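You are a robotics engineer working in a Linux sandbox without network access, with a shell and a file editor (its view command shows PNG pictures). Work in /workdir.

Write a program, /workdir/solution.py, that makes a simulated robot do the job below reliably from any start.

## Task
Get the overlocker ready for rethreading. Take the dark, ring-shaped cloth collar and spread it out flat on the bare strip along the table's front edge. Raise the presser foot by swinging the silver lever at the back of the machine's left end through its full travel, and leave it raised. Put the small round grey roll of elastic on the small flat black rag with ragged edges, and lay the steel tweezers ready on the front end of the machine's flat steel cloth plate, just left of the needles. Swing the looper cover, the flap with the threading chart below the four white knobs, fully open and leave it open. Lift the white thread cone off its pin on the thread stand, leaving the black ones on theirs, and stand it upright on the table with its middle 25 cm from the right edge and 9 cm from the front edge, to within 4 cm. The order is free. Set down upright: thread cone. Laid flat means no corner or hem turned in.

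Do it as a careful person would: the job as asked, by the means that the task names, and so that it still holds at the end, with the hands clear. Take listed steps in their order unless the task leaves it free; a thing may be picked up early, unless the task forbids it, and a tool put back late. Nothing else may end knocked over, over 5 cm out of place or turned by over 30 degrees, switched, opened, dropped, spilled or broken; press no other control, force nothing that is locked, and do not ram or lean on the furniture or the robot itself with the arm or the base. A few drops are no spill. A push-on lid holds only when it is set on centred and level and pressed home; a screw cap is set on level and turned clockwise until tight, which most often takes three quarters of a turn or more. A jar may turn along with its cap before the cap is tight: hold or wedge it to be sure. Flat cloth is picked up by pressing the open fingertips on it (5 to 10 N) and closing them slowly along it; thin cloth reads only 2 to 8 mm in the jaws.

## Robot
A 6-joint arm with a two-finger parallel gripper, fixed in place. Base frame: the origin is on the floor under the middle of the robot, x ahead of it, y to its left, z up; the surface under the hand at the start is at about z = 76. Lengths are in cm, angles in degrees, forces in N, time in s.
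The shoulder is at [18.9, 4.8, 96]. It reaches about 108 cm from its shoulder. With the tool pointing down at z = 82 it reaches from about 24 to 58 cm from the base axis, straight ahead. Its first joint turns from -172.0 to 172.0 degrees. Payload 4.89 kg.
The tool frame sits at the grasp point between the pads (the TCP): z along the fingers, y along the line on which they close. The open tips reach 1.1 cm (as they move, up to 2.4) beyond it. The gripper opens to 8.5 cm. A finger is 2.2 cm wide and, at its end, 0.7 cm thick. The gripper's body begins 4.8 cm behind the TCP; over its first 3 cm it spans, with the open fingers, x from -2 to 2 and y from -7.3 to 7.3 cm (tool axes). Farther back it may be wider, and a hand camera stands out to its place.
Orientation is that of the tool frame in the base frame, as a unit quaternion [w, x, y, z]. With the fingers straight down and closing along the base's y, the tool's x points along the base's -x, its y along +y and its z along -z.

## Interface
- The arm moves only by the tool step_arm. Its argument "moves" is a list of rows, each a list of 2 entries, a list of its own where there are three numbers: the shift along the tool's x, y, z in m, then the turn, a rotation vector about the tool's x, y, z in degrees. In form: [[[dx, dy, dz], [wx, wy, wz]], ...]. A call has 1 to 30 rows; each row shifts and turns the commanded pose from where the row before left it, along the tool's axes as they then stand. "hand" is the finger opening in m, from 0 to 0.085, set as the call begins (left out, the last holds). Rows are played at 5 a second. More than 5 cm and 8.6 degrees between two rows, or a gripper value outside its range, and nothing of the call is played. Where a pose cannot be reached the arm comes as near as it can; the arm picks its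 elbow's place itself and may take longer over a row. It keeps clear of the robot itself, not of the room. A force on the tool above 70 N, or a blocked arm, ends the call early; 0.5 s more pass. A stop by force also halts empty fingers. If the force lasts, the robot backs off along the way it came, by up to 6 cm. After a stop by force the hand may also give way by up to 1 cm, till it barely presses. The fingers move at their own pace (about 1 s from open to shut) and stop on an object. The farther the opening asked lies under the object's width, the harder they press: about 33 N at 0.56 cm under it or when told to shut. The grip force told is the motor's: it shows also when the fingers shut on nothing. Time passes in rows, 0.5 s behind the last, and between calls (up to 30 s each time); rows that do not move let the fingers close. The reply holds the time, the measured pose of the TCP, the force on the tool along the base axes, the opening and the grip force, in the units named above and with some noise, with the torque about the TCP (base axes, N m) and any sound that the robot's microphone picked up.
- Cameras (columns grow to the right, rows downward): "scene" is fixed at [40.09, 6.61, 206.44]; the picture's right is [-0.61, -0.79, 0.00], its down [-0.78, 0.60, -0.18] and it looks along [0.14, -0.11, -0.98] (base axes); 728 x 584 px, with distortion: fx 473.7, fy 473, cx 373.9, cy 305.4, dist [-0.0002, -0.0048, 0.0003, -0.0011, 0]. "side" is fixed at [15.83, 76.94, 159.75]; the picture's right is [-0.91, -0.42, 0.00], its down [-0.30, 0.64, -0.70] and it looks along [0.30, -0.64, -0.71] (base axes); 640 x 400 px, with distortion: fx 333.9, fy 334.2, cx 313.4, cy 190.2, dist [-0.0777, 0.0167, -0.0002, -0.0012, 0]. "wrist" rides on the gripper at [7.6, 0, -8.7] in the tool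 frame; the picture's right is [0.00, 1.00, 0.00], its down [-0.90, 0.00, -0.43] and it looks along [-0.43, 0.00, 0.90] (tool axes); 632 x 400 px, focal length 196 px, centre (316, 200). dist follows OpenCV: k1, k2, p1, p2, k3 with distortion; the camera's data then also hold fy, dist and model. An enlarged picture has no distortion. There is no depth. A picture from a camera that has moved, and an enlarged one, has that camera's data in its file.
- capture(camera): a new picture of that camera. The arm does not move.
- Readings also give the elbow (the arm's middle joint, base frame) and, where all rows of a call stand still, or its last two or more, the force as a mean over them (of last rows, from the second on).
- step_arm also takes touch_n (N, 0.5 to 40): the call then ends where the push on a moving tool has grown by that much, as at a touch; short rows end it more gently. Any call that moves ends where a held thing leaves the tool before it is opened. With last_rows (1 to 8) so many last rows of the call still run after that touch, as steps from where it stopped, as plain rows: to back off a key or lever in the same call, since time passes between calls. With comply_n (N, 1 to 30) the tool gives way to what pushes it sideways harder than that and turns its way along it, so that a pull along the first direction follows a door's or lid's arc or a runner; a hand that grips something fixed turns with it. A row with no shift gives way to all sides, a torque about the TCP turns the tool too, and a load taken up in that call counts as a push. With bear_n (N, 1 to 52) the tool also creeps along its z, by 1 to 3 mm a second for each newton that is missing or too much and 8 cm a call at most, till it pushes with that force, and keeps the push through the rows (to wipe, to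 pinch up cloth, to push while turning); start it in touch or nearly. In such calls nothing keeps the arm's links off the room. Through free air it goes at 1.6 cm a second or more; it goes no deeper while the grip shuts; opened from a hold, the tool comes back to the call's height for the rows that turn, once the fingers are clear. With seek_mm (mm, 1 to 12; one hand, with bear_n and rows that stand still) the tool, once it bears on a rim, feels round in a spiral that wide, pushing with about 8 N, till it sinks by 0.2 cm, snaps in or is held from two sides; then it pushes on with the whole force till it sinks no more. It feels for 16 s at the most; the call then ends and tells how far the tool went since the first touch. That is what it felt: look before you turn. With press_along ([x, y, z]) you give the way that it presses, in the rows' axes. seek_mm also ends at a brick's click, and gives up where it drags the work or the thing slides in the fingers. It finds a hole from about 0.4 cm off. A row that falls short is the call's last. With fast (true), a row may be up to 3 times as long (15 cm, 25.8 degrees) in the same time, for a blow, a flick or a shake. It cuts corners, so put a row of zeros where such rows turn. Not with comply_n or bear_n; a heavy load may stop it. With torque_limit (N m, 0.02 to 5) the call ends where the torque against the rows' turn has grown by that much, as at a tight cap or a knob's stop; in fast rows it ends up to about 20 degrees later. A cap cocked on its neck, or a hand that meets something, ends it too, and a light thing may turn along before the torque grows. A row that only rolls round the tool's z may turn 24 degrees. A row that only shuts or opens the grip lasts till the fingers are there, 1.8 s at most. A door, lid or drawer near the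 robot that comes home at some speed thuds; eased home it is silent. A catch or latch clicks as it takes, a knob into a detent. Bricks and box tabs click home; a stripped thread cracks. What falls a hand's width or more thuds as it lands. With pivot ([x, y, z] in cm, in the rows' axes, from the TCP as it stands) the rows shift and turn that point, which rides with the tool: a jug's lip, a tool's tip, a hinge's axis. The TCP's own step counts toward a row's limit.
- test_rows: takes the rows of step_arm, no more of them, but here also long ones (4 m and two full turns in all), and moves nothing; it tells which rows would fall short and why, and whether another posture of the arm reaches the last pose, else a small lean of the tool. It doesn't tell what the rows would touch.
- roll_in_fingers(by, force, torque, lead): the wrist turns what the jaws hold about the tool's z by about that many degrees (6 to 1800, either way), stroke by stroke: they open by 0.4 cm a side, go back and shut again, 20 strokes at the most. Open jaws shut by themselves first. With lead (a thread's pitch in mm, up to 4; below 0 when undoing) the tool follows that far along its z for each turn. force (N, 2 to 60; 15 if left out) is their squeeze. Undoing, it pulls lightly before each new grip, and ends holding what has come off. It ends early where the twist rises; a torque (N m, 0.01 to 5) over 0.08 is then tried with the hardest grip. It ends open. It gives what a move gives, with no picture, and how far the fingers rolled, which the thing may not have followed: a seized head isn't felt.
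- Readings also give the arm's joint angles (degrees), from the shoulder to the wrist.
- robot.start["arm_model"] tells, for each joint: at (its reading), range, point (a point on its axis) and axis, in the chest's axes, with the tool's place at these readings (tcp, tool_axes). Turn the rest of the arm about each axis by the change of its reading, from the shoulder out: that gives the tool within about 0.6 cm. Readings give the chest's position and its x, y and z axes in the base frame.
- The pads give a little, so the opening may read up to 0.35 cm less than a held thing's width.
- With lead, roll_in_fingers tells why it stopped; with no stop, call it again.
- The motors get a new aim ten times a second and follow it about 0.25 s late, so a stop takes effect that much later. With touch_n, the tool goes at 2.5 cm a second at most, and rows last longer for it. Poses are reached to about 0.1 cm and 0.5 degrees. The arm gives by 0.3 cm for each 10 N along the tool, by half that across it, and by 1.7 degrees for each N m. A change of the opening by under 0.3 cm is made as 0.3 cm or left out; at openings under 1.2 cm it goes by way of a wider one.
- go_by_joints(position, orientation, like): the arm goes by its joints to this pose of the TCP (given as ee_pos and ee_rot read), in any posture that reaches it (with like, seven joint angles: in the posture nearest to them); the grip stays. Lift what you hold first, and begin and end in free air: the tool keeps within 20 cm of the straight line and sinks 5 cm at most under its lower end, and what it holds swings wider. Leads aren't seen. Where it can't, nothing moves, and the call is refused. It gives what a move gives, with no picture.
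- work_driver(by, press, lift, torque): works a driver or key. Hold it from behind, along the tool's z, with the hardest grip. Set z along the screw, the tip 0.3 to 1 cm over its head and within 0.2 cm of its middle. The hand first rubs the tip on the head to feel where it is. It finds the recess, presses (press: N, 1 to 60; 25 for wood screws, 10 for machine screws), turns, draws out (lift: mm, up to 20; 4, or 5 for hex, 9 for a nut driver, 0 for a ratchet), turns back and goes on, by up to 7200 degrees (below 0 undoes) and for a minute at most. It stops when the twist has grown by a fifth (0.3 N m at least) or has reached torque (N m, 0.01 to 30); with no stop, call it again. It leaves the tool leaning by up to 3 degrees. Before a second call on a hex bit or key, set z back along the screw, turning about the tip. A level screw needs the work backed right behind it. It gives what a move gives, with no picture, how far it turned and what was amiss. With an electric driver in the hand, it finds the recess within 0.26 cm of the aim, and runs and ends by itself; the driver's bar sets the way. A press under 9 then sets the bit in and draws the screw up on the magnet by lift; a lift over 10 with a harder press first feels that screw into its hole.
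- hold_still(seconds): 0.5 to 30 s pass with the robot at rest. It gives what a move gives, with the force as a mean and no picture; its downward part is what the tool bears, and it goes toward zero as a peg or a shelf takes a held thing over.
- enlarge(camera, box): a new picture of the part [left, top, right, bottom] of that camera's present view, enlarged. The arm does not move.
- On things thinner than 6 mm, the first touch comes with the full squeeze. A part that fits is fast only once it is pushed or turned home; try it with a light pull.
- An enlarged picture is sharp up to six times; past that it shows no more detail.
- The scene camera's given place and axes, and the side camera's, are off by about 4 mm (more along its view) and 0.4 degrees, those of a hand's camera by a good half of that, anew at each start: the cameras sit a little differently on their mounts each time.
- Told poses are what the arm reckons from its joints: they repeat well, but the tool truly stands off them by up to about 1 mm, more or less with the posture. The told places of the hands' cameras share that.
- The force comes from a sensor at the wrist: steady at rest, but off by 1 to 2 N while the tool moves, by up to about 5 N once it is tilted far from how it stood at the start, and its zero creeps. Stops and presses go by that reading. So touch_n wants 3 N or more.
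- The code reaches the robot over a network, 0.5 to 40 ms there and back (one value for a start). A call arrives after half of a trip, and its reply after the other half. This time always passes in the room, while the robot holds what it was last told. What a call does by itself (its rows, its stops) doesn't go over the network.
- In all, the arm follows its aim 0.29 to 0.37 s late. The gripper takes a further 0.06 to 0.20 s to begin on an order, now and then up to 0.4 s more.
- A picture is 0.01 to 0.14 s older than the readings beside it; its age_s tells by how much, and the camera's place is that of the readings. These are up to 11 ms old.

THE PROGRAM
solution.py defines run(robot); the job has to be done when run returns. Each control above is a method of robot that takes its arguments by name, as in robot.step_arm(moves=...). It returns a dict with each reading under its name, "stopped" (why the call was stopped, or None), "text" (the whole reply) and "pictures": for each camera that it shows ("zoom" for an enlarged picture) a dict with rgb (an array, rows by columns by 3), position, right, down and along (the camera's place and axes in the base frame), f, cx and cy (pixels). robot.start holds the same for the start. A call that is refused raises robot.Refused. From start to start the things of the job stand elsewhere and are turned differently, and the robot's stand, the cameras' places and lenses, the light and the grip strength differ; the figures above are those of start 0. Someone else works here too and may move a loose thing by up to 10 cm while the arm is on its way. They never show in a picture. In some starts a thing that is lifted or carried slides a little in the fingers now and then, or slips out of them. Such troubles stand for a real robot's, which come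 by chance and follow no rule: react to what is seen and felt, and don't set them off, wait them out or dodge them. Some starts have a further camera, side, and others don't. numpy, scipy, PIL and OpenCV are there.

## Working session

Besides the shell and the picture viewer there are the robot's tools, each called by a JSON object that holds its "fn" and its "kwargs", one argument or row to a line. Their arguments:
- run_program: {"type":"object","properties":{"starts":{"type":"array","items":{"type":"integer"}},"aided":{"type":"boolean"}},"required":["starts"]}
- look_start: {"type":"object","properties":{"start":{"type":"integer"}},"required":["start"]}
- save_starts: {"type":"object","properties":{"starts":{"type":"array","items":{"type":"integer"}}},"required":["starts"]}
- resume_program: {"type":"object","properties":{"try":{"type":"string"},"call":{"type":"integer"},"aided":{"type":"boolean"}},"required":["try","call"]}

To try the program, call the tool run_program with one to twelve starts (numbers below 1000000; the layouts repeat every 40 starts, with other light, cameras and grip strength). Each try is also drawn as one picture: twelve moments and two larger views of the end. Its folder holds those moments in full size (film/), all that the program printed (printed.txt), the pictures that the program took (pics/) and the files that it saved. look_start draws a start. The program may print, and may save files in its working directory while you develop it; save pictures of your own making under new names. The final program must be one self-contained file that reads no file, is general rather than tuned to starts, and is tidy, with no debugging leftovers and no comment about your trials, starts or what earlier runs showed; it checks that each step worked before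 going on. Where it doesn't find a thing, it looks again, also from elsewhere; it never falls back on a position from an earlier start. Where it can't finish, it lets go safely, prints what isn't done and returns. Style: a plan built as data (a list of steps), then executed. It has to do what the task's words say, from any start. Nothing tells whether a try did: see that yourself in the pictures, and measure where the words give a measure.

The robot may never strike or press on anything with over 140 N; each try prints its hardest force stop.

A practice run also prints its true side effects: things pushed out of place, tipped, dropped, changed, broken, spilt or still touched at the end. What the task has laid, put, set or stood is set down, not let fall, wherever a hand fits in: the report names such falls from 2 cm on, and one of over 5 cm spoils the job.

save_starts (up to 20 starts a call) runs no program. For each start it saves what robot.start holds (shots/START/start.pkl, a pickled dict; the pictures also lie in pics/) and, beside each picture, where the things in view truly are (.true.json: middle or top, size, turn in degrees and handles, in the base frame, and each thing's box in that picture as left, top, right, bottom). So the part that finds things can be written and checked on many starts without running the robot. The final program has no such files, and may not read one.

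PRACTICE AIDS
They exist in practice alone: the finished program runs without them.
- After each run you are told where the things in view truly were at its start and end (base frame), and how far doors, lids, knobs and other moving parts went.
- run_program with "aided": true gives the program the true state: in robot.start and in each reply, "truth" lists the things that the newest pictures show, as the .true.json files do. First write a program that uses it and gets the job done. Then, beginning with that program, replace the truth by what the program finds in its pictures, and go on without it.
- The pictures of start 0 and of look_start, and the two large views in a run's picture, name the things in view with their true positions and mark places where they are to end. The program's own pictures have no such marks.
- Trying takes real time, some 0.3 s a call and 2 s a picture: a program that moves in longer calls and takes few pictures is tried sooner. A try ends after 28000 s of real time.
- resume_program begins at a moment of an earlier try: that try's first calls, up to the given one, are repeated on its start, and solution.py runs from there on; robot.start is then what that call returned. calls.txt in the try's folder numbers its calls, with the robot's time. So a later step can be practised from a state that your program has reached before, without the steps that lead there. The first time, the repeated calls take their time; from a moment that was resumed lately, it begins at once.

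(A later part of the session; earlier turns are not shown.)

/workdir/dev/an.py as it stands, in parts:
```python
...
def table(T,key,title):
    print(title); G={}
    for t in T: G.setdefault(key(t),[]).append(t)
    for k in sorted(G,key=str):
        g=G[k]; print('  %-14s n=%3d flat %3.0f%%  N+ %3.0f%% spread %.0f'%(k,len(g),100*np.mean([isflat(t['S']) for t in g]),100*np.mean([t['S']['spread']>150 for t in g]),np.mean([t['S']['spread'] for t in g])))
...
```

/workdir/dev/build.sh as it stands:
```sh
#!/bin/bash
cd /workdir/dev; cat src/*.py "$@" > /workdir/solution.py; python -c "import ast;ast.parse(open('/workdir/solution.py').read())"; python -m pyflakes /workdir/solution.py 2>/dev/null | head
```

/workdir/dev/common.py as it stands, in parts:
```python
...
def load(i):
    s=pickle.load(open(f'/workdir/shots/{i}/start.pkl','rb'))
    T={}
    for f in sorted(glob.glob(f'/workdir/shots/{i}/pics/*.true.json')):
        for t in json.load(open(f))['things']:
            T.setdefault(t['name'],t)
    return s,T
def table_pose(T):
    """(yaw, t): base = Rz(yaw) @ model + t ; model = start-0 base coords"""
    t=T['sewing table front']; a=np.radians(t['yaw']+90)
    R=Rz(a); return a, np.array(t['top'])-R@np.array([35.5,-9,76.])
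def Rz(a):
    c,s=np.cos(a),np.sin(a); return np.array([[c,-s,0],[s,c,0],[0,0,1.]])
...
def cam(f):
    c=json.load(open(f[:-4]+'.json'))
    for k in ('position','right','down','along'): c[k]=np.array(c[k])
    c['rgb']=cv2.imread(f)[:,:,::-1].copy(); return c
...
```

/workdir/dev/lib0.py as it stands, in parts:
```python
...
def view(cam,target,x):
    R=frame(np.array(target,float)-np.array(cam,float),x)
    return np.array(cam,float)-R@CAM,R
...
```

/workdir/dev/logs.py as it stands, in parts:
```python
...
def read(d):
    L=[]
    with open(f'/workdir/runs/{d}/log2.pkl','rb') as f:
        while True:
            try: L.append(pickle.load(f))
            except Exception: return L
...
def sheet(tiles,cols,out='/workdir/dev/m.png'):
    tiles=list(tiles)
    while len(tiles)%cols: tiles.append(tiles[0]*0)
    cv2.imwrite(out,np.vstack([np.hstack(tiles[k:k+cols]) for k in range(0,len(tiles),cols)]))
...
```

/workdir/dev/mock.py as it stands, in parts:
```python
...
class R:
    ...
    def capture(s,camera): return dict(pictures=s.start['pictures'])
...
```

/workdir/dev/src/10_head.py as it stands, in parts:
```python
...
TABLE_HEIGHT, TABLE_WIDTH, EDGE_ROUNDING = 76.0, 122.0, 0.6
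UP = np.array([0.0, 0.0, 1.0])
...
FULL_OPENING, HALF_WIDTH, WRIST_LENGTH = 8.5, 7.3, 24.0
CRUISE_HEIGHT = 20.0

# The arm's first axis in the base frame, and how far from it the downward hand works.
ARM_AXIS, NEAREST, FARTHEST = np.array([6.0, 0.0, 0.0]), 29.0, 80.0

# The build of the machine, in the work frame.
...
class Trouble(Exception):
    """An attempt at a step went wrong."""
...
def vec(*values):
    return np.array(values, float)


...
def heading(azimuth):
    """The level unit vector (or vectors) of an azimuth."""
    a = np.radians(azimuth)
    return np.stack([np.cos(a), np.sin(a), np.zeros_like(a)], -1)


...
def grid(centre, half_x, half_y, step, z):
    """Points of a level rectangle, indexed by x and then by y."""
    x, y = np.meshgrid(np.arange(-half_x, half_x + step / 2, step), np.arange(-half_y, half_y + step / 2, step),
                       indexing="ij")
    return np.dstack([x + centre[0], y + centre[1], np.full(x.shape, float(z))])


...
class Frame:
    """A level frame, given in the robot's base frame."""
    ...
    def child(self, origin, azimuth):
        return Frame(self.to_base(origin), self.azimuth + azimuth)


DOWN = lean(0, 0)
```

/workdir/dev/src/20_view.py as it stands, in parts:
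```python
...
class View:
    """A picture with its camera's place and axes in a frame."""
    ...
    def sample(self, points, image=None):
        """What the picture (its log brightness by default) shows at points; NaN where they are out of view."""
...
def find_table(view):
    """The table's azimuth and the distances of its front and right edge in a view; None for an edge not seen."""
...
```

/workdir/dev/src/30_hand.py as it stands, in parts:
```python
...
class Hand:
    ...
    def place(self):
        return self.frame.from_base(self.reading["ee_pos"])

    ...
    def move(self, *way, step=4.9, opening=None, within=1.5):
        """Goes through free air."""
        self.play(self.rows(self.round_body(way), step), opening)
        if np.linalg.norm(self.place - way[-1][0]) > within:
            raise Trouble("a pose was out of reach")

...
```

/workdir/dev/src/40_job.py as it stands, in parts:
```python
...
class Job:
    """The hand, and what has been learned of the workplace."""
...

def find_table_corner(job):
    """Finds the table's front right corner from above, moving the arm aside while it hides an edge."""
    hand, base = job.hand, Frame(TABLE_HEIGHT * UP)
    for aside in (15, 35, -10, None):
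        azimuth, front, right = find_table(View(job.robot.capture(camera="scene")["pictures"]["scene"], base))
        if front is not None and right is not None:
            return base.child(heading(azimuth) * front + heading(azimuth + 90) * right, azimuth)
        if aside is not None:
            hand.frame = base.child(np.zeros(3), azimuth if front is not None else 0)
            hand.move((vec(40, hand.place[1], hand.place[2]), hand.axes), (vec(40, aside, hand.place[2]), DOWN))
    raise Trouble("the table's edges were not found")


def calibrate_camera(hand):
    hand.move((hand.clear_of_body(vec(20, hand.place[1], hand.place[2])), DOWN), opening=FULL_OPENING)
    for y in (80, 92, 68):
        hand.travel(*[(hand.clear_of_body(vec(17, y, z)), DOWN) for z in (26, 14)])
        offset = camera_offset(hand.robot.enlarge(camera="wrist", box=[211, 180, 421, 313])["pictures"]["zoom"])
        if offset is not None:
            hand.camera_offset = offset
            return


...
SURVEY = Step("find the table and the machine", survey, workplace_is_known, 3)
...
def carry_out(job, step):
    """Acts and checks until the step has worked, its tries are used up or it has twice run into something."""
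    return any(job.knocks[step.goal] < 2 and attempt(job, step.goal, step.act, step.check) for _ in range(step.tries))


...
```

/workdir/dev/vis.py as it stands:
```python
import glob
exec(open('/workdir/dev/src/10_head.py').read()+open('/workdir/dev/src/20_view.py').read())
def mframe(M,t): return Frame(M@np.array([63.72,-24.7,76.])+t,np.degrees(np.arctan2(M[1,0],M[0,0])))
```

{"fn": "run_program", "kwargs": {
  "starts": [526,559,612,534,523,524,555,527,540,529]
}}

```text
start 526: the program ran to its end; ended at 401 s after 218 calls; force stops 0; side effects: none; picture: runs/060_start526/film.png
truly, at the start (base frame, cm): collar middle [68.3, -6.9, 80.2], its own corners [[66.8, -4.3, 76.1], [65.1, -11.4, 77.1], [71.8, -11.6, 82.6], [73.8, -2.5, 76.3]], 67% lying open; sewing table front top [40.5, -14.0, 76.0], turned -90.0 degrees; foot lifter lever middle [88.0, -10.2, 95.0], turned to -0.0 degrees (shut 0.0, open 40.0); elastic roll middle [48.2, -33.4, 76.6], turned -60.0 degrees; rag middle [65.3, -52.3, 76.2], its own corners [[63.2, -43.6, 76.1], [60.4, -58.9, 76.2], [71.0, -59.8, 76.1], [69.4, -45.1, 76.1]], 100% lying open; tweezers middle [62.2, -32.4, 76.4], turned -82.0 degrees; cloth plate top [71.0, -12.0, 82.5], turned -90.0 degrees; looper cover middle [71.7, -28.3, 84.5], turned to -0.0 degrees (shut 0.0, open 80.0); part-used thread cone middle [83.2, -62.4, 98.4], turned -30.0 degrees; lamp head middle [70.2, -17.2, 108.6], turned to 0.0 degrees (shut -50.0, open 50.0); machine thread middle [75.8, -43.5, 106.5]
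truly, at the end (base frame, cm): collar middle [43.3, 15.8, 76.2], its own corners [[38.0, 20.8, 76.1], [37.9, 9.0, 76.1], [49.2, 11.3, 76.1], [45.4, 26.3, 76.1]], 100% lying open; sewing table front top [40.5, -14.0, 76.0], turned -90.0 degrees; foot lifter lever middle [88.0, -11.1, 92.6], turned to 40.0 degrees (shut 0.0, open 40.0); elastic roll middle [65.5, -52.1, 76.7], turned -61.0 degrees; rag middle [65.3, -52.3, 76.1], its own corners [[63.2, -43.6, 76.1], [60.3, -58.9, 76.1], [71.0, -59.9, 76.1], [69.5, -45.2, 76.1]], 100% lying open; tweezers middle [71.3, -11.8, 82.9], turned -120.0 degrees; cloth plate top [71.0, -12.0, 82.5], turned -90.0 degrees; looper cover middle [64.8, -28.3, 79.2], turned to 80.0 degrees (shut 0.0, open 80.0); part-used thread cone middle [35.7, -48.8, 82.4], turned -16.0 degrees
truly, parts that move: foot lifter lever turns from 0 (shut) to 40 (open) degrees: -0 at the start, -0 to 40 on the way, 40 at the end; looper cover turns from 0 (shut) to 80 (open) degrees: -0 at the start, -0 to 80 on the way, 80 at the end; lamp head turns from -50 (shut) to 50 (open) degrees: 0 at the start, 0 to 0 on the way, 0 at the end; lamp neck turns from -25 (shut) to 70 (open) degrees: 0 at the start, 0 to 0 on the way, 0 at the end; right needle tension knob turns from -120 (shut) to 120 (open) degrees: 0 at the start, 0 to 0 on the way, 0 at the end; upper looper tension knob turns from -120 (shut) to 120 (open) degrees: 0 at the start, 0 to 0 on the way, 0 at the end; left needle tension knob turns from -120 (shut) to 120 (open) degrees: 0 at the start, 0 to 0 on the way, 0 at the end; needle bar slides from 0 (shut) to 20 (open) mm: 0 at the start, 0 to 0 on the way, 0 at the end
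All done.

start 559: the program ran to its end; ended at 241 s after 134 calls; force stops 0; side effects: none; picture: runs/060_start559/film.png
truly, at the start (base frame, cm): collar middle [68.3, -6.9, 80.2], its own corners [[66.8, -4.3, 76.1], [65.1, -11.4, 77.1], [71.8, -11.6, 82.6], [73.8, -2.6, 76.3]], 67% lying open; sewing table front top [40.5, -14.0, 76.0], turned -90.0 degrees; foot lifter lever middle [88.0, -10.2, 95.0], turned to -0.0 degrees (shut 0.0, open 40.0); elastic roll middle [49.8, -31.0, 76.6], turned 97.0 degrees; rag middle [65.2, -52.3, 76.2], its own corners [[63.2, -43.6, 76.1], [60.3, -58.9, 76.2], [70.9, -59.8, 76.1], [69.4, -45.1, 76.1]], 100% lying open; tweezers middle [62.2, -32.4, 76.4], turned -82.0 degrees; cloth plate top [71.0, -12.0, 82.5], turned -90.0 degrees; looper cover middle [71.7, -28.4, 84.5], turned to -0.0 degrees (shut 0.0, open 80.0); part-used thread cone middle [83.2, -62.4, 98.4], turned -30.0 degrees; lamp head middle [70.2, -17.2, 108.6], turned to 0.0 degrees (shut -50.0, open 50.0); foot pressure screw middle [80.8, -16.0, 100.6], turned to 0.0 degrees (shut -180.0, open 180.0)
truly, at the end (base frame, cm): collar middle [41.5, 17.9, 76.3], its own corners [[37.6, 24.1, 76.1], [34.8, 12.7, 76.1], [46.2, 12.1, 76.1], [46.0, 27.6, 76.1]], 100% lying open; sewing table front top [40.5, -14.0, 76.0], turned -90.0 degrees; foot lifter lever middle [88.0, -11.1, 92.6], turned to 40.0 degrees (shut 0.0, open 40.0); elastic roll middle [65.3, -52.3, 76.7], turned 97.0 degrees; rag middle [65.2, -52.6, 76.1], its own corners [[63.2, -43.9, 76.1], [60.2, -59.2, 76.1], [70.8, -60.3, 76.1], [69.4, -45.5, 76.1]], 100% lying open; tweezers middle [71.3, -11.7, 82.9], turned -122.0 degrees; cloth plate top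 [71.0, -12.0, 82.5], turned -90.0 degrees; looper cover middle [64.8, -28.4, 79.2], turned to 80.0 degrees (shut 0.0, open 80.0); part-used thread cone middle [35.8, -49.6, 82.4], turned -17.0 degrees
truly, parts that move: foot lifter lever turns from 0 (shut) to 40 (open) degrees: -0 at the start, -0 to 40 on the way, 40 at the end; looper cover turns from 0 (shut) to 80 (open) degrees: -0 at the start, -0 to 80 on the way, 80 at the end; lamp head turns from -50 (shut) to 50 (open) degrees: 0 at the start, 0 to 0 on the way, 0 at the end; foot pressure screw turns from -180 (shut) to 180 (open) degrees: 0 at the start, 0 to 0 on the way, 0 at the end; needle bar slides from 0 (shut) to 20 (open) mm: 0 at the start, 0 to 0 on the way, 0 at the end; left needle tension knob turns from -120 (shut) to 120 (open) degrees: 0 at the start, 0 to 0 on the way, 0 at the end; presser foot slides from 0 (shut) to 8 (open) mm: -0 at the start, -0 to 8 on the way, 8 at the end; right needle tension knob turns from -120 (shut) to 120 (open) degrees: 0 at the start, 0 to 0 on the way, 0 at the end
All done.

start 612: the program ran to its end; ended at 244 s after 140 calls; force stops 0; side effects: none; picture: runs/060_start612/film.png
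truly, at the start (base frame, cm): collar middle [63.3, 28.1, 80.2], its own corners [[61.8, 30.7, 76.1], [60.2, 23.6, 77.1], [66.8, 23.4, 82.6], [68.8, 32.4, 76.3]], 67% lying open; sewing table front top [35.5, 21.0, 76.0], turned -90.0 degrees; foot lifter lever middle [83.0, 24.8, 95.0], turned to -0.0 degrees (shut 0.0, open 40.0); elastic roll middle [51.7, 5.2, 76.6], turned 167.0 degrees; rag middle [60.3, -17.3, 76.2], its own corners [[58.2, -8.6, 76.1], [55.3, -23.9, 76.2], [65.9, -24.8, 76.1], [64.4, -10.1, 76.1]], 100% lying open; tweezers middle [57.2, 2.6, 76.4], turned -82.0 degrees; cloth plate top [66.0, 23.0, 82.5], turned -90.0 degrees; looper cover middle [66.7, 6.6, 84.5], turned to -0.0 degrees (shut 0.0, open 80.0); part-used thread cone middle [78.2, -27.4, 98.4], turned -30.0 degrees; lamp head middle [65.2, 17.8, 108.6], turned to 0.0 degrees (shut -50.0, open 50.0); machine thread middle [70.8, -8.5, 106.5]; lamp neck middle [74.7, 6.8, 105.2], turned to 0.0 degrees (shut -25.0, open 70.0); right needle tension knob middle [65.8, 6.9, 93.7], turned to 0.0 degrees (shut -120.0, open 120.0); upper looper tension knob middle [65.8, 3.7, 93.7], turned to 0.0 degrees (shut -120.0, open 120.0); left needle tension knob middle [65.8, 10.1, 93.7], turned to 0.0 degrees (shut -120.0, open 120.0); lower looper tension knob middle [65.8, 0.5, 93.7], turned to 0.0 degrees (shut -120.0, open 120.0)
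truly, at the end (base frame, cm): collar middle [37.2, 50.0, 76.3], its own corners [[32.6, 55.8, 76.1], [31.1, 44.1, 76.1], [42.5, 44.7, 76.1], [40.7, 60.1, 76.1]], 100% lying open; sewing table front top [35.5, 21.0, 76.0], turned -90.0 degrees; foot lifter lever middle [83.0, 23.9, 92.6], turned to 40.0 degrees (shut 0.0, open 40.0); elastic roll middle [60.4, -17.2, 76.7], turned 167.0 degrees; rag middle [60.1, -18.0, 76.1], its own corners [[58.2, -9.3, 76.2], [55.2, -24.6, 76.1], [65.8, -25.6, 76.1], [64.4, -10.9, 76.1]], 100% lying open; tweezers middle [66.1, 23.4, 82.9], turned -122.0 degrees; cloth plate top [66.0, 23.0, 82.5], turned -90.0 degrees; looper cover middle [59.8, 6.6, 79.2], turned to 80.0 degrees (shut 0.0, open 80.0); part-used thread cone middle [30.9, -15.1, 82.4], turned 20.0 degrees
truly, parts that move: foot lifter lever turns from 0 (shut) to 40 (open) degrees: -0 at the start, -0 to 40 on the way, 40 at the end; looper cover turns from 0 (shut) to 80 (open) degrees: -0 at the start, -0 to 80 on the way, 80 at the end; lamp head turns from -50 (shut) to 50 (open) degrees: 0 at the start, 0 to 0 on the way, 0 at the end; lamp neck turns from -25 (shut) to 70 (open) degrees: 0 at the start, 0 to 0 on the way, 0 at the end; right needle tension knob turns from -120 (shut) to 120 (open) degrees: 0 at the start, 0 to 0 on the way, 0 at the end; upper looper tension knob turns from -120 (shut) to 120 (open) degrees: 0 at the start, 0 to 0 on the way, 0 at the end; left needle tension knob turns from -120 (shut) to 120 (open) degrees: 0 at the start, 0 to 0 on the way, 0 at the end; lower looper tension knob turns from -120 (shut) to 120 (open) degrees: 0 at the start, 0 to 0 on the way, 0 at the end
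All done.

start 534: the program ran to its end; ended at 49 s after 33 calls; force stops 0; side effects: none; picture: runs/060_start534/film.png
truly, at the start (base frame, cm): collar middle [63.3, -11.9, 80.2], its own corners [[61.8, -9.3, 76.1], [60.1, -16.4, 77.1], [66.8, -16.6, 82.6], [68.8, -7.6, 76.3]], 67% lying open; sewing table front top [35.5, -19.0, 76.0], turned -90.0 degrees; foot lifter lever middle [83.0, -15.2, 95.0], turned to -0.0 degrees (shut 0.0, open 40.0); elastic roll middle [47.8, -37.3, 76.6], turned -84.0 degrees; rag middle [60.2, -57.3, 76.2], its own corners [[58.2, -48.6, 76.1], [55.3, -63.9, 76.2], [65.9, -64.8, 76.1], [64.4, -50.1, 76.1]], 100% lying open; tweezers middle [57.2, -37.4, 76.4], turned -82.0 degrees; cloth plate top [66.0, -17.0, 82.5], turned -90.0 degrees; looper cover middle [66.7, -33.4, 84.5], turned to -0.0 degrees (shut 0.0, open 80.0); part-used thread cone middle [78.2, -67.4, 98.4], turned -30.0 degrees
truly, at the end (base frame, cm): collar middle [63.3, -11.9, 80.2], its own corners [[61.8, -9.3, 76.1], [60.1, -16.4, 77.1], [66.8, -16.6, 82.6], [68.8, -7.6, 76.3]], 67% lying open; sewing table front top [35.5, -19.0, 76.0], turned -90.0 degrees; foot lifter lever middle [83.0, -15.2, 95.0], turned to -0.0 degrees (shut 0.0, open 40.0); elastic roll middle [47.8, -37.3, 76.6], turned -84.0 degrees; rag middle [60.2, -57.3, 76.2], its own corners [[58.2, -48.6, 76.1], [55.3, -63.9, 76.2], [65.9, -64.8, 76.1], [64.4, -50.1, 76.1]], 100% lying open; tweezers middle [57.2, -37.4, 76.4], turned -82.0 degrees; cloth plate top [66.0, -17.0, 82.5], turned -90.0 degrees; looper cover middle [66.7, -33.4, 84.5], turned to -0.0 degrees (shut 0.0, open 80.0); part-used thread cone middle [78.2, -67.4, 98.4],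 turned -30.0 degrees
truly, parts that move: foot lifter lever turns from 0 (shut) to 40 (open) degrees: -0 at the start, -0 to -0 on the way, -0 at the end; looper cover turns from 0 (shut) to 80 (open) degrees: -0 at the start, -0 to -0 on the way, -0 at the end; lamp head turns from -50 (shut) to 50 (open) degrees: 0 at the start, 0 to 0 on the way, 0 at the end; foot pressure screw turns from -180 (shut) to 180 (open) degrees: 0 at the start, 0 to 0 on the way, 0 at the end; left needle tension knob turns from -120 (shut) to 120 (open) degrees: 0 at the start, 0 to 0 on the way, 0 at the end; right needle tension knob turns from -120 (shut) to 120 (open) degrees: 0 at the start, 0 to 0 on the way, 0 at the end; lamp neck turns from -25 (shut) to 70 (open) degrees: 0 at the start, 0 to 0 on the way, 0 at the end
find the table and the machine: Trouble("the table's edges were not found")
find the table and the machine: Trouble("the table's edges were not found")
find the table and the machine: Trouble("the table's edges were not found")
Not done: put the roll of elastic on the rag; spread the collar flat on the front strip; lay the tweezers on the cloth plate; raise the presser foot; open the looper cover; stand the white cone on the table

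start 523: the program ran to its end; ended at 306 s after 183 calls; force stops 0; side effects: none; picture: runs/060_start523/film.png
truly, at the start (base frame, cm): collar middle [53.1, 36.4, 80.2], its own corners [[50.2, 37.2, 76.1], [54.1, 30.9, 77.1], [59.0, 35.6, 82.6], [54.0, 43.4, 76.3]], 67% lying open; sewing table front top [38.5, 11.7, 76.0], turned -45.0 degrees; foot lifter lever middle [69.4, 48.0, 95.0], turned to -0.0 degrees (shut 0.0, open 40.0); elastic roll middle [59.7, -2.7, 76.6], turned -62.0 degrees; rag middle [83.1, 2.1, 76.2], its own corners [[75.5, 6.8, 76.1], [84.3, -6.0, 76.2], [92.5, 0.8, 76.1], [81.0, 10.2, 76.1]], 100% lying open; tweezers middle [61.1, 7.3, 76.4], turned 121.0 degrees; cloth plate top [58.7, 34.7, 82.5], turned -45.0 degrees; looper cover middle [70.7, 23.6, 84.5], turned to -0.0 degrees (shut 0.0, open 80.0); part-used thread cone middle [103.0, 7.7, 98.4], turned 15.0 degrees; lamp head middle [61.8, 30.4, 108.6], turned to 0.0 degrees (shut -50.0, open 50.0); lower looper tension knob middle [74.4, 18.6, 93.7], turned to 0.0 degrees (shut -120.0, open 120.0); upper looper tension knob middle [72.2, 20.9, 93.7], turned to 0.0 degrees (shut -120.0, open 120.0); machine thread middle [84.3, 15.8, 106.5]; right needle tension knob middle [69.9, 23.1, 93.7], turned to 0.0 degrees (shut -120.0, open 120.0); left needle tension knob middle [67.6, 25.4, 93.7], turned to 0.0 degrees (shut -120.0, open 120.0); needle magnet middle [82.6, 16.9, 98.8], turned -25.0 degrees
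truly, at the end (base frame, cm): collar middle [18.7, 33.9, 76.3], its own corners [[12.2, 37.1, 76.1], [15.7, 25.9, 76.2], [25.7, 31.3, 76.4], [17.7, 44.6, 76.1]], 100% lying open; sewing table front top [38.5, 11.7, 76.0], turned -45.0 degrees; foot lifter lever middle [70.1, 47.3, 92.6], turned to 40.0 degrees (shut 0.0, open 40.0); elastic roll middle [83.1, 2.3, 76.7], turned -62.0 degrees; rag middle [83.3, 1.7, 76.1], its own corners [[75.7, 6.4, 76.1], [84.4, -6.5, 76.1], [92.7, 0.3, 76.1], [81.2, 9.7, 76.1]], 100% lying open; tweezers middle [58.5, 34.8, 82.9], turned 102.0 degrees; cloth plate top [58.7, 34.7, 82.5], turned -45.0 degrees; looper cover middle [65.8, 18.7, 79.2], turned to 80.0 degrees (shut 0.0, open 80.0); part-used thread cone middle [61.0, -17.9, 82.4], turned 28.0 degrees
truly, parts that move: foot lifter lever turns from 0 (shut) to 40 (open) degrees: -0 at the start, -0 to 40 on the way, 40 at the end; looper cover turns from 0 (shut) to 80 (open) degrees: -0 at the start, -0 to 80 on the way, 80 at the end; lamp head turns from -50 (shut) to 50 (open) degrees: 0 at the start, 0 to 0 on the way, 0 at the end; lower looper tension knob turns from -120 (shut) to 120 (open) degrees: 0 at the start, 0 to 0 on the way, 0 at the end; upper looper tension knob turns from -120 (shut) to 120 (open) degrees: 0 at the start, 0 to 0 on the way, 0 at the end; right needle tension knob turns from -120 (shut) to 120 (open) degrees: 0 at the start, 0 to 0 on the way, 0 at the end; left needle tension knob turns from -120 (shut) to 120 (open) degrees: 0 at the start, 0 to 0 on the way, 0 at the end; needle bar slides from 0 (shut) to 20 (open) mm: 0 at the start, 0 to 0 on the way, 0 at the end
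lay the tweezers on the cloth plate: Trouble('stopped in row 7: the held thing left the tool; the commanded pose is now the measured one')
All done.

start 524: the program ran to its end; ended at 241 s after 140 calls; force stops 0; side effects: none; picture: runs/060_start524/film.png
truly, at the start (base frame, cm): collar middle [31.9, 57.6, 80.2], its own corners [[29.0, 58.4, 76.1], [32.9, 52.1, 77.1], [37.8, 56.8, 82.6], [32.8, 64.6, 76.3]], 67% lying open; sewing table front top [17.3, 32.9, 76.0], turned -45.0 degrees; foot lifter lever middle [48.2, 69.2, 95.0], turned to -0.0 degrees (shut 0.0, open 40.0); elastic roll middle [47.3, 29.6, 76.6], turned -126.0 degrees; rag middle [61.9, 23.4, 76.2], its own corners [[54.3, 28.0, 76.1], [63.1, 15.2, 76.2], [71.2, 22.0, 76.1], [59.8, 31.4, 76.1]], 100% lying open; tweezers middle [39.1, 22.3, 76.4], turned 28.0 degrees; cloth plate top [37.5, 55.9, 82.5], turned -45.0 degrees; looper cover middle [49.5, 44.8, 84.5], turned to -0.0 degrees (shut 0.0, open 80.0); part-used thread cone middle [81.7, 28.9, 98.4], turned 15.0 degrees; lamp head middle [40.6, 51.6, 108.6], turned to 0.0 degrees (shut -50.0, open 50.0); lamp neck middle [55.0, 50.6, 105.2], turned to 0.0 degrees (shut -25.0, open 70.0); left needle tension knob middle [46.4, 46.6, 93.7], turned to 0.0 degrees (shut -120.0, open 120.0); right needle tension knob middle [48.7, 44.3, 93.7], turned to 0.0 degrees (shut -120.0, open 120.0); upper looper tension knob middle [50.9, 42.1, 93.7], turned to 0.0 degrees (shut -120.0, open 120.0); machine thread middle [63.1, 37.0, 106.5]; lower looper tension knob middle [53.2, 39.8, 93.7], turned to 0.0 degrees (shut -120.0, open 120.0)
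truly, at the end (base frame, cm): collar middle [-6.7, 55.8, 76.2], its own corners [[-14.1, 57.0, 76.1], [-7.4, 47.6, 76.1], [0.9, 55.3, 76.1], [-10.7, 65.6, 76.1]], 100% lying open; sewing table front top [17.3, 32.9, 76.0], turned -45.0 degrees; foot lifter lever middle [48.8, 68.5, 92.6], turned to 40.0 degrees (shut 0.0, open 40.0); elastic roll middle [61.8, 23.5, 76.7], turned -126.0 degrees; rag middle [62.6, 22.6, 76.1], its own corners [[55.1, 27.4, 76.2], [63.7, 14.4, 76.1], [72.0, 21.1, 76.1], [60.7, 30.6, 76.1]], 100% lying open; tweezers middle [37.3, 56.6, 82.9], turned -78.0 degrees; cloth plate top [37.5, 55.9, 82.5], turned -45.0 degrees; looper cover middle [44.6, 39.9, 79.2], turned to 80.0 degrees (shut 0.0, open 80.0); part-used thread cone middle [39.6, 3.7, 82.4], turned 57.0 degrees
truly, parts that move: foot lifter lever turns from 0 (shut) to 40 (open) degrees: -0 at the start, -0 to 40 on the way, 40 at the end; looper cover turns from 0 (shut) to 80 (open) degrees: -0 at the start, -0 to 80 on the way, 80 at the end; lamp head turns from -50 (shut) to 50 (open) degrees: 0 at the start, 0 to 0 on the way, 0 at the end; lamp neck turns from -25 (shut) to 70 (open) degrees: 0 at the start, 0 to 0 on the way, 0 at the end; left needle tension knob turns from -120 (shut) to 120 (open) degrees: 0 at the start, 0 to 0 on the way, 0 at the end; right needle tension knob turns from -120 (shut) to 120 (open) degrees: 0 at the start, 0 to 0 on the way, 0 at the end; upper looper tension knob turns from -120 (shut) to 120 (open) degrees: 0 at the start, 0 to 0 on the way, 0 at the end; lower looper tension knob turns from -120 (shut) to 120 (open) degrees: 0 at the start, 0 to 0 on the way, 0 at the end
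All done.

start 555: the program ran to its end; ended at 260 s after 148 calls; force stops 0; side effects: none; picture: runs/060_start555/film.png
truly, at the start (base frame, cm): collar middle [63.3, -21.9, 80.2], its own corners [[61.8, -19.3, 76.1], [60.1, -26.4, 77.1], [66.8, -26.6, 82.6], [68.8, -17.6, 76.3]], 67% lying open; sewing table front top [35.5, -29.0, 76.0], turned -90.0 degrees; foot lifter lever middle [83.0, -25.2, 95.0], turned to -0.0 degrees (shut 0.0, open 40.0); elastic roll middle [43.7, -49.5, 76.6], turned -17.0 degrees; rag middle [60.2, -67.3, 76.2], its own corners [[58.2, -58.6, 76.1], [55.3, -73.9, 76.2], [65.9, -74.8, 76.1], [64.4, -60.1, 76.1]], 100% lying open; tweezers middle [52.9, -51.6, 76.4], turned -117.0 degrees; cloth plate top [66.0, -27.0, 82.5], turned -90.0 degrees; looper cover middle [66.7, -43.4, 84.5], turned to -0.0 degrees (shut 0.0, open 80.0); part-used thread cone middle [78.2, -77.4, 98.4], turned -30.0 degrees; lamp head middle [65.2, -32.2, 108.6], turned to 0.0 degrees (shut -50.0, open 50.0); foot pressure screw middle [75.8, -31.0, 100.6], turned to 0.0 degrees (shut -180.0, open 180.0); needle bar middle [69.1, -31.6, 87.6], slid to 0.0 (shut 0.0, open 2.0); left needle tension knob middle [65.8, -39.9, 93.7], turned to 0.0 degrees (shut -120.0, open 120.0); lamp neck middle [74.7, -43.2, 105.2], turned to 0.0 degrees (shut -25.0, open 70.0); oil plug middle [77.4, -40.5, 99.6], turned -90.0 degrees; right needle tension knob middle [65.8, -43.1, 93.7], turned to 0.0 degrees (shut -120.0, open 120.0)
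truly, at the end (base frame, cm): collar middle [34.7, 0.6, 76.4], its own corners [[31.7, 7.2, 76.1], [27.4, -3.5, 76.3], [38.5, -5.8, 76.1], [40.5, 9.6, 76.1]], 100% lying open; sewing table front top [35.5, -29.0, 76.0], turned -90.0 degrees; foot lifter lever middle [83.0, -26.1, 92.6], turned to 40.0 degrees (shut 0.0, open 40.0); elastic roll middle [60.3, -67.1, 76.7], turned -17.0 degrees; rag middle [60.2, -68.0, 76.1], its own corners [[58.2, -59.3, 76.2], [55.3, -74.6, 76.1], [65.9, -75.6, 76.1], [64.4, -60.9, 76.1]], 100% lying open; tweezers middle [66.3, -26.8, 82.9], turned -122.0 degrees; cloth plate top [66.0, -27.0, 82.5], turned -90.0 degrees; looper cover middle [59.8, -43.4, 79.2], turned to 80.0 degrees (shut 0.0, open 80.0); part-used thread cone middle [30.7, -64.4, 82.4], turned 13.0 degrees
truly, parts that move: foot lifter lever turns from 0 (shut) to 40 (open) degrees: -0 at the start, -0 to 40 on the way, 40 at the end; looper cover turns from 0 (shut) to 80 (open) degrees: -0 at the start, -0 to 80 on the way, 80 at the end; lamp head turns from -50 (shut) to 50 (open) degrees: 0 at the start, 0 to 0 on the way, 0 at the end; foot pressure screw turns from -180 (shut) to 180 (open) degrees: 0 at the start, 0 to 0 on the way, 0 at the end; needle bar slides from 0 (shut) to 20 (open) mm: 0 at the start, 0 to 0 on the way, 0 at the end; left needle tension knob turns from -120 (shut) to 120 (open) degrees: 0 at the start, 0 to 0 on the way, 0 at the end; lamp neck turns from -25 (shut) to 70 (open) degrees: 0 at the start, 0 to 0 on the way, 0 at the end; right needle tension knob turns from -120 (shut) to 120 (open) degrees: 0 at the start, 0 to 0 on the way, 0 at the end
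All done.

start 527: the program ran to its end; ended at 273 s after 160 calls; force stops 0; side effects: none; picture: runs/060_start527/film.png
truly, at the start (base frame, cm): collar middle [68.3, 13.1, 80.2], its own corners [[66.8, 15.7, 76.1], [65.1, 8.6, 77.1], [71.8, 8.4, 82.6], [73.8, 17.5, 76.3]], 67% lying open; sewing table front top [40.5, 6.0, 76.0], turned -90.0 degrees; foot lifter lever middle [88.0, 9.8, 95.0], turned to -0.0 degrees (shut 0.0, open 40.0); elastic roll middle [55.0, -13.9, 76.6], turned -14.0 degrees; rag middle [65.3, -32.3, 76.2], its own corners [[63.2, -23.6, 76.1], [60.4, -38.9, 76.2], [71.0, -39.8, 76.1], [69.4, -25.1, 76.1]], 100% lying open; tweezers middle [45.6, -14.3, 76.4], turned 118.0 degrees; cloth plate top [71.0, 8.0, 82.5], turned -90.0 degrees; looper cover middle [71.7, -8.3, 84.5], turned to -0.0 degrees (shut 0.0, open 80.0); part-used thread cone middle [83.2, -42.4, 98.4], turned -30.0 degrees; machine thread middle [75.8, -23.5, 106.5]; machine thread middle [79.2, -20.7, 106.5]; needle magnet middle [75.4, -21.5, 98.8], turned -70.0 degrees; lower looper tension knob middle [70.8, -14.5, 93.7], turned to 0.0 degrees (shut -120.0, open 120.0); lamp head middle [70.2, 2.8, 108.6], turned to 0.0 degrees (shut -50.0, open 50.0); upper looper tension knob middle [70.8, -11.3, 93.7], turned to 0.0 degrees (shut -120.0, open 120.0); machine thread middle [83.0, -14.7, 107.5]
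truly, at the end (base frame, cm): collar middle [42.0, 38.3, 76.3], its own corners [[38.0, 44.7, 76.1], [35.5, 33.5, 76.1], [46.9, 32.2, 76.1], [46.7, 47.5, 76.1]], 100% lying open; sewing table front top [40.5, 6.0, 76.0], turned -90.0 degrees; foot lifter lever middle [88.0, 8.9, 92.6], turned to 40.0 degrees (shut 0.0, open 40.0); elastic roll middle [65.4, -32.2, 76.7], turned -14.0 degrees; rag middle [65.2, -32.7, 76.1], its own corners [[63.3, -24.0, 76.1], [60.2, -39.3, 76.1], [70.9, -40.3, 76.1], [69.5, -25.6, 76.1]], 100% lying open; tweezers middle [71.3, 8.2, 82.9], turned -122.0 degrees; cloth plate top [71.0, 8.0, 82.5], turned -90.0 degrees; looper cover middle [64.8, -8.3, 79.2], turned to 80.0 degrees (shut 0.0, open 80.0); part-used thread cone middle [34.9, -29.5, 82.4], turned -2.0 degrees
truly, parts that move: foot lifter lever turns from 0 (shut) to 40 (open) degrees: -0 at the start, -0 to 40 on the way, 40 at the end; looper cover turns from 0 (shut) to 80 (open) degrees: -0 at the start, -0 to 80 on the way, 80 at the end; lower looper tension knob turns from -120 (shut) to 120 (open) degrees: 0 at the start, 0 to 0 on the way, 0 at the end; lamp head turns from -50 (shut) to 50 (open) degrees: 0 at the start, 0 to 0 on the way, 0 at the end; upper looper tension knob turns from -120 (shut) to 120 (open) degrees: 0 at the start, 0 to 0 on the way, 0 at the end; foot pressure screw turns from -180 (shut) to 180 (open) degrees: 0 at the start, 0 to 0 on the way, 0 at the end; left needle tension knob turns from -120 (shut) to 120 (open) degrees: 0 at the start, 0 to 0 on the way, 0 at the end; right needle tension knob turns from -120 (shut) to 120 (open) degrees: 0 at the start, 0 to 0 on the way, 0 at the end
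lay the tweezers on the cloth plate: Trouble('the fingers closed to 0.00 cm, which is not the thing')
All done.

start 540: the program ran to its end; ended at 309 s after 176 calls; force stops 0; side effects: none; picture: runs/060_start540/film.png
truly, at the start (base frame, cm): collar middle [63.3, 28.1, 80.2], its own corners [[61.8, 30.7, 76.1], [60.1, 23.6, 77.1], [66.8, 23.4, 82.6], [68.8, 32.5, 76.3]], 67% lying open; sewing table front top [35.5, 21.0, 76.0], turned -90.0 degrees; foot lifter lever middle [83.0, 24.8, 95.0], turned to -0.0 degrees (shut 0.0, open 40.0); elastic roll middle [50.2, 7.3, 76.6], turned -3.0 degrees; rag middle [60.3, -17.3, 76.2], its own corners [[58.2, -8.6, 76.1], [55.4, -23.9, 76.2], [66.0, -24.8, 76.1], [64.4, -10.1, 76.1]], 100% lying open; tweezers middle [41.9, 7.7, 76.4], turned 72.0 degrees; cloth plate top [66.0, 23.0, 82.5], turned -90.0 degrees; looper cover middle [66.7, 6.7, 84.5], turned to -0.0 degrees (shut 0.0, open 80.0); part-used thread cone middle [78.2, -27.4, 98.4], turned -30.0 degrees; machine thread middle [70.8, -8.5, 106.5]; machine thread middle [74.2, -5.7, 106.5]; needle magnet middle [70.4, -6.5, 98.8], turned -70.0 degrees; machine thread middle [78.0, 0.3, 107.5]; lamp neck middle [74.7, 6.8, 105.2], turned to 0.0 degrees (shut -25.0, open 70.0); lamp button middle [76.7, -5.3, 100.9], slid to -0.0 (shut 0.0, open 0.2); lower looper tension knob middle [65.8, 0.5, 93.7], turned to 0.0 degrees (shut -120.0, open 120.0)
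truly, at the end (base frame, cm): collar middle [36.9, 52.4, 76.3], its own corners [[31.8, 57.9, 76.1], [31.4, 46.2, 76.2], [42.6, 47.5, 76.1], [39.7, 62.6, 76.1]], 100% lying open; sewing table front top [35.5, 21.0, 76.0], turned -90.0 degrees; foot lifter lever middle [83.0, 23.9, 92.6], turned to 40.0 degrees (shut 0.0, open 40.0); elastic roll middle [60.3, -17.0, 76.7], turned -4.0 degrees; rag middle [60.3, -17.4, 76.1], its own corners [[58.2, -8.7, 76.1], [55.3, -24.0, 76.2], [66.0, -24.9, 76.1], [64.5, -10.2, 76.1]], 100% lying open; tweezers middle [65.8, 23.6, 82.9], turned 57.0 degrees; cloth plate top [66.0, 23.0, 82.5], turned -90.0 degrees; looper cover middle [59.8, 6.7, 79.2], turned to 80.0 degrees (shut 0.0, open 80.0); part-used thread cone middle [30.8, -13.9, 82.4], turned 22.0 degrees
truly, parts that move: foot lifter lever turns from 0 (shut) to 40 (open) degrees: -0 at the start, -0 to 40 on the way, 40 at the end; looper cover turns from 0 (shut) to 80 (open) degrees: -0 at the start, -0 to 80 on the way, 80 at the end; lamp neck turns from -25 (shut) to 70 (open) degrees: 0 at the start, 0 to 0 on the way, 0 at the end; lamp button slides from 0 (shut) to 2 (open) mm: -0 at the start, -0 to -0 on the way, -0 at the end; lower looper tension knob turns from -120 (shut) to 120 (open) degrees: 0 at the start, 0 to 0 on the way, 0 at the end; lamp head turns from -50 (shut) to 50 (open) degrees: 0 at the start, 0 to 0 on the way, 0 at the end; upper looper tension knob turns from -120 (shut) to 120 (open) degrees: 0 at the start, 0 to 0 on the way, 0 at the end; right needle tension knob turns from -120 (shut) to 120 (open) degrees: 0 at the start, 0 to 0 on the way, 0 at the end
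All done.

start 529: the program ran to its end; ended at 336 s after 194 calls; force stops 0; side effects: none; picture: runs/060_start529/film.png
truly, at the start (base frame, cm): collar middle [63.3, -11.9, 80.2], its own corners [[61.8, -9.3, 76.1], [60.1, -16.4, 77.1], [66.8, -16.6, 82.6], [68.8, -7.6, 76.3]], 67% lying open; sewing table front top [35.5, -19.0, 76.0], turned -90.0 degrees; foot lifter lever middle [83.0, -15.2, 95.0], turned to -0.0 degrees (shut 0.0, open 40.0); elastic roll middle [51.8, -43.3, 76.6], turned -76.0 degrees; rag middle [60.2, -57.3, 76.2], its own corners [[58.2, -48.6, 76.1], [55.3, -63.9, 76.2], [65.9, -64.8, 76.1], [64.4, -50.1, 76.1]], 100% lying open; tweezers middle [42.8, -39.4, 76.4], turned 43.0 degrees; cloth plate top [66.0, -17.0, 82.5], turned -90.0 degrees; looper cover middle [66.7, -33.4, 84.5], turned to -0.0 degrees (shut 0.0, open 80.0); part-used thread cone middle [78.2, -67.4, 98.4], turned -30.0 degrees; lamp head middle [65.2, -22.2, 108.6], turned to 0.0 degrees (shut -50.0, open 50.0); foot pressure screw middle [75.8, -21.0, 100.6], turned to 0.0 degrees (shut -180.0, open 180.0); left needle tension knob middle [65.8, -29.9, 93.7], turned to 0.0 degrees (shut -120.0, open 120.0); needle bar middle [69.1, -21.6, 87.6], slid to 0.0 (shut 0.0, open 2.0); lamp neck middle [74.7, -33.2, 105.2], turned to 0.0 degrees (shut -25.0, open 70.0); right needle tension knob middle [65.8, -33.1, 93.7], turned to 0.0 degrees (shut -120.0, open 120.0); oil plug middle [77.4, -30.5, 99.6], turned -90.0 degrees
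truly, at the end (base frame, cm): collar middle [36.5, 7.4, 76.4], its own corners [[41.7, 12.7, 76.1], [30.4, 12.8, 76.1], [31.8, 1.4, 76.1], [46.4, 5.0, 76.1]], 100% lying open; sewing table front top [35.5, -19.0, 76.0], turned -90.0 degrees; foot lifter lever middle [83.0, -16.1, 92.6], turned to 40.0 degrees (shut 0.0, open 40.0); elastic roll middle [60.4, -57.0, 76.7], turned -76.0 degrees; rag middle [59.8, -57.9, 76.1], its own corners [[57.8, -49.2, 76.1], [54.9, -64.5, 76.2], [65.5, -65.5, 76.1], [64.0, -50.8, 76.1]], 100% lying open; tweezers middle [65.9, -16.5, 82.9], turned 57.0 degrees; cloth plate top [66.0, -17.0, 82.5], turned -90.0 degrees; looper cover middle [59.8, -33.4, 79.2], turned to 80.0 degrees (shut 0.0, open 80.0); part-used thread cone middle [30.5, -55.9, 82.4], turned -16.0 degrees
truly, parts that move: foot lifter lever turns from 0 (shut) to 40 (open) degrees: -0 at the start, -0 to 40 on the way, 40 at the end; looper cover turns from 0 (shut) to 80 (open) degrees: -0 at the start, -0 to 80 on the way, 80 at the end; lamp head turns from -50 (shut) to 50 (open) degrees: 0 at the start, 0 to 0 on the way, 0 at the end; foot pressure screw turns from -180 (shut) to 180 (open) degrees: 0 at the start, 0 to 0 on the way, 0 at the end; left needle tension knob turns from -120 (shut) to 120 (open) degrees: 0 at the start, 0 to 0 on the way, 0 at the end; needle bar slides from 0 (shut) to 20 (open) mm: 0 at the start, 0 to 0 on the way, 0 at the end; lamp neck turns from -25 (shut) to 70 (open) degrees: 0 at the start, 0 to 0 on the way, 0 at the end; right needle tension knob turns from -120 (shut) to 120 (open) degrees: 0 at the start, 0 to 0 on the way, 0 at the end
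All done.
```

```bash
cd /workdir/dev; ls ../runs/060_start534/pics | tr '\n' ' '; cat > t_tab4.py <<'E'
from vis import *
from common import cam
from logs import sheet
import sys
fs=sorted(glob.glob(f'/workdir/runs/{sys.argv[1]}/pics/*_scene.png'))
T=[]
for f in fs[:5]:
    c=cam(f); v=View(c,Frame(TABLE_HEIGHT*UP)); print(f[-14:],find_table(v))
    P=grid((40,-20),70,110,0.4,0); T.append(np.dstack([np.nan_to_num(v.sample(P,v.rgb[...,k])) for k in (2,1,0)]).astype(np.uint8)[::-1,::-1])
sheet(T[:4],2)
E
python t_tab4.py 060_start534
```

```text
000_scene.json 000_scene.png 000_side.json 000_side.png 000_wrist.json 000_wrist.png 001_scene.json 001_scene.png 004_scene.json 004_scene.png 006_scene.json 006_scene.png 008_scene.json 008_scene.png 014_scene.json 014_scene.png 016_scene.json 016_scene.png 018_scene.json 018_scene.png 020_scene.json 020_scene.png 026_scene.json 026_scene.png 028_scene.json 028_scene.png 030_scene.json 030_scene.png 032_scene.json 032_scene.png /000_scene.png (np.float64(63.9), None, None)
/001_scene.png (np.float64(63.9), None, None)
/004_scene.png (np.float64(63.9), None, None)
/006_scene.png (np.float64(63.9), None, None)
/008_scene.png (np.float64(-78.3), None, None)
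```

View /workdir/dev/m.png

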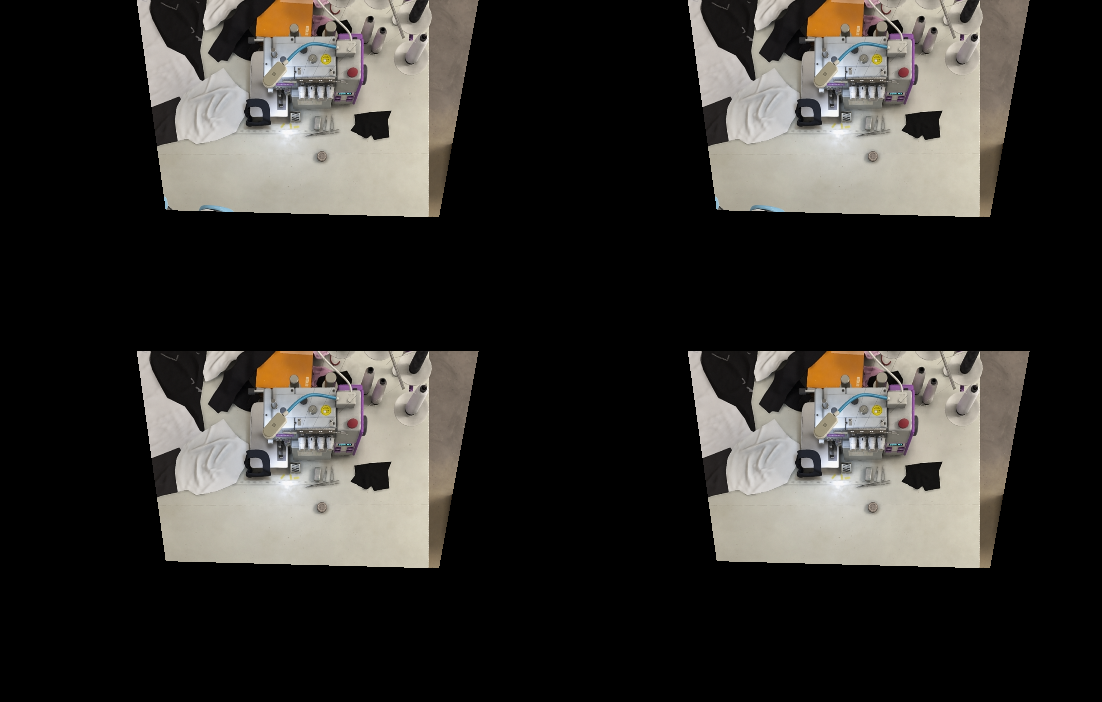

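```bash
cd /workdir/dev; cat > t_tab5.py <<'E'
from vis import *
from common import load,table_pose,Rz
import os
from multiprocessing import Pool
def one(s):
    S,T=load(s)
    A,t=table_pose(T)
    v=View(S['pictures']['wrist'],Frame(TABLE_HEIGHT*UP),lowest=0.07)
    a,f,r=find_table(v); eye=(v.eye+[0,0,76]-t)@Rz(A)
    if f is None or r is None: return s,eye,None,(round(a-np.degrees(A),1),f is not None,r is not None)
    g=(Rz(np.radians(a))@[f+9,r+25,76]-t)@Rz(A)-[31,-45.1,76]
    return s,eye,g,round(a-np.degrees(A),2)
np.set_printoptions(precision=1,suppress=True)
with Pool(4) as p: R=p.map(one,sorted(map(int,os.listdir('/workdir/shots'))))
E=np.array([[*r[2][:2],r[3]] for r in R if r[2] is not None and np.abs(r[2]).max()<2]); print(len(R),len(E),E.mean(0).round(2).tolist(),E.std(0).round(2).tolist())
print('BAD',[(r[0],r[1],r[2],r[3]) for r in R if r[2] is not None and np.abs(r[2]).max()>=2])
print('none',[(r[0],*r[1][:2].round().astype(int).tolist(),''.join('ft'[b] for b in r[3][1:])) for r in R if r[2] is None])
print('ok eyes',[tuple(r[1][:2].round().astype(int).tolist()) for r in R if r[2] is not None and np.abs(r[2]).max()<2])
E
python t_tab5.py; nproc
```

```text
112 51 [0.03, 0.09, 0.01] [0.25, 0.51, 0.16]
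BAD []
none [(2, 50, -7, 'ff'), (3, 13, -38, 'tf'), (4, 39, -31, 'tf'), (11, 36, 15, 'tf'), (12, 42, -9, 'ff'), (14, 42, -17, 'ff'), (15, 46, -38, 'ff'), (17, 47, -2, 'ff'), (19, 48, -8, 'ff'), (23, 47, 2, 'ff'), (24, 53, -32, 'ff'), (28, 50, 3, 'ff'), (29, 43, 7, 'ff'), (30, 45, -38, 'ff'), (34, 44, -4, 'ff'), (35, 4, -26, 'tf'), (36, 51, -21, 'ff'), (37, 46, -26, 'ff'), (39, 10, -46, 'tf'), (406, 37, 16, 'tf'), (412, 48, -16, 'ff'), (414, 16, -41, 'tf'), (439, 40, -15, 'ff'), (500, 47, -43, 'ff'), (540, 48, -38, 'ff'), (572, 43, -33, 'ff'), (1001, 47, 11, 'ff'), (1002, 48, -11, 'ff'), (1003, 9, -33, 'tf'), (1004, 35, 9, 'tf'), (1006, 41, 20, 'ff'), (1009, 43, -15, 'ff'), (1010, 41, -37, 'ff'), (1015, 45, -29, 'ff'), (1016, 47, -11, 'ff'), (1018, 49, -10, 'ff'), (1023, 50, -20, 'ff'), (1025, 41, -38, 'ff'), (1027, 46, -26, 'ff'), (1028, 48, -17, 'ff'), (1029, 47, 3, 'ff'), (1030, 31, 15, 'tf'), (1031, 47, -12, 'ff'), (1035, 5, -26, 'tf'), (1037, 43, -34, 'ff'), (1038, 39, -11, 'ff'), (1043, 50, 6, 'tf'), (1044, 44, 3, 'tf'), (1046, 40, 11, 'ff'), (1049, 47, -2, 'ff'), (1060, 45, -44, 'ff'), (1079, 43, 4, 'ff'), (1083, 34, -29, 'tf'), (1084, 51, -13, 'tf'), (1092, 45, -50, 'ff'), (1100, 47, -36, 'ff'), (1115, 2, -26, 'tf'), (1123, 22, -39, 'tf'), (1132, 39, 4, 'ff'), (1140, 53, -37, 'ff'), (1155, 42, 12, 'ff')]
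ok eyes [(24, -31), (28, -44), (32, 6), (26, -30), (33, -36), (34, 9), (39, -22), (37, 7), (19, -45), (35, 11), (38, 2), (36, -12), (29, 11), (38, -35), (38, 2), (26, -43), (31, -42), (36, -35), (35, -2), (38, -40), (39, -29), (40, -12), (36, -12), (32, -11), (33, -1), (37, -62), (27, -34), (36, -1), (32, 1), (39, -38), (38, 4), (34, 8), (36, -45), (19, -29), (35, -16), (30, -16), (35, -10), (27, -48), (26, -49), (35, -41), (39, -42), (26, -1), (21, -50), (34, -33), (35, -57), (34, -26), (32, -2), (36, -11), (16, -43), (22, -15), (32, -47)]
2
```

```bash
cd /workdir/dev; python - <<'E'
p='src/40_job.py'; s=open(p).read()
old=s[s.index('def find_table_corner'):s.index('def calibrate_camera')]
new='''def find_table_corner(hand):
    """Finds the table's front right corner with either camera, moving on while neither shows both its edges."""
    hand.frame = base = Frame(TABLE_HEIGHT * UP)
    for aside in (-25, 15, -45, 35, None):
        for camera, lowest in (("wrist", ABOVE_FINGERS), ("scene", np.inf)):
            picture = hand.robot.capture(camera=camera)["pictures"][camera]
            azimuth, front, right = find_table(View(picture, base, lowest=lowest))
            if front is not None and right is not None:
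                return base.child(heading(azimuth) * front + heading(azimuth + 90) * right, azimuth)
            if front is not None:
                hand.frame = base.child(np.zeros(3), azimuth)
        if aside is not None:
            height = max(hand.place[2], 40)
            hand.move((vec(40, hand.place[1], height), hand.axes), (vec(40, aside, height), DOWN))
    raise Trouble("the table's edges were not found")


'''
s=s.replace(old,new).replace('find_table_corner(job)','find_table_corner(hand)')
open(p,'w').write(s)
p='src/30_hand.py'; s=open(p).read()
s=s.replace('lowest=0.07','lowest=ABOVE_FINGERS')
open(p,'w').write(s)
p='src/10_head.py'; s=open(p).read()
s=s.replace('''CRUISE_HEIGHT = 20.0
''','''CRUISE_HEIGHT = 20.0

# How far down the wrist camera sees (as a slope from its axis) before the fingers come into view.
ABOVE_FINGERS = 0.07
''')
open(p,'w').write(s)
E
grep -n "self.robot\|job.robot" src/40_job.py; grep -n "capture" mock.py
cat > h15.py <<'E'

def run(robot):
    job=Job(robot); carry_out(job,SURVEY)
    print('corner in work frame',job.table.origin,round(job.table.azimuth,2),'t',job.hand.reading['clock'])
    print(''.join(l for l in open('log.txt') if 'find_table' in l).replace('np.float64',''))
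E
./build.sh devlog.py h15.py
```

```text
8:        self.robot, self.hand = robot, Hand(robot)
688:    except (Trouble, job.robot.Refused) as trouble:
22:    def capture(s,camera): return dict(pictures=s.start['pictures'])
```

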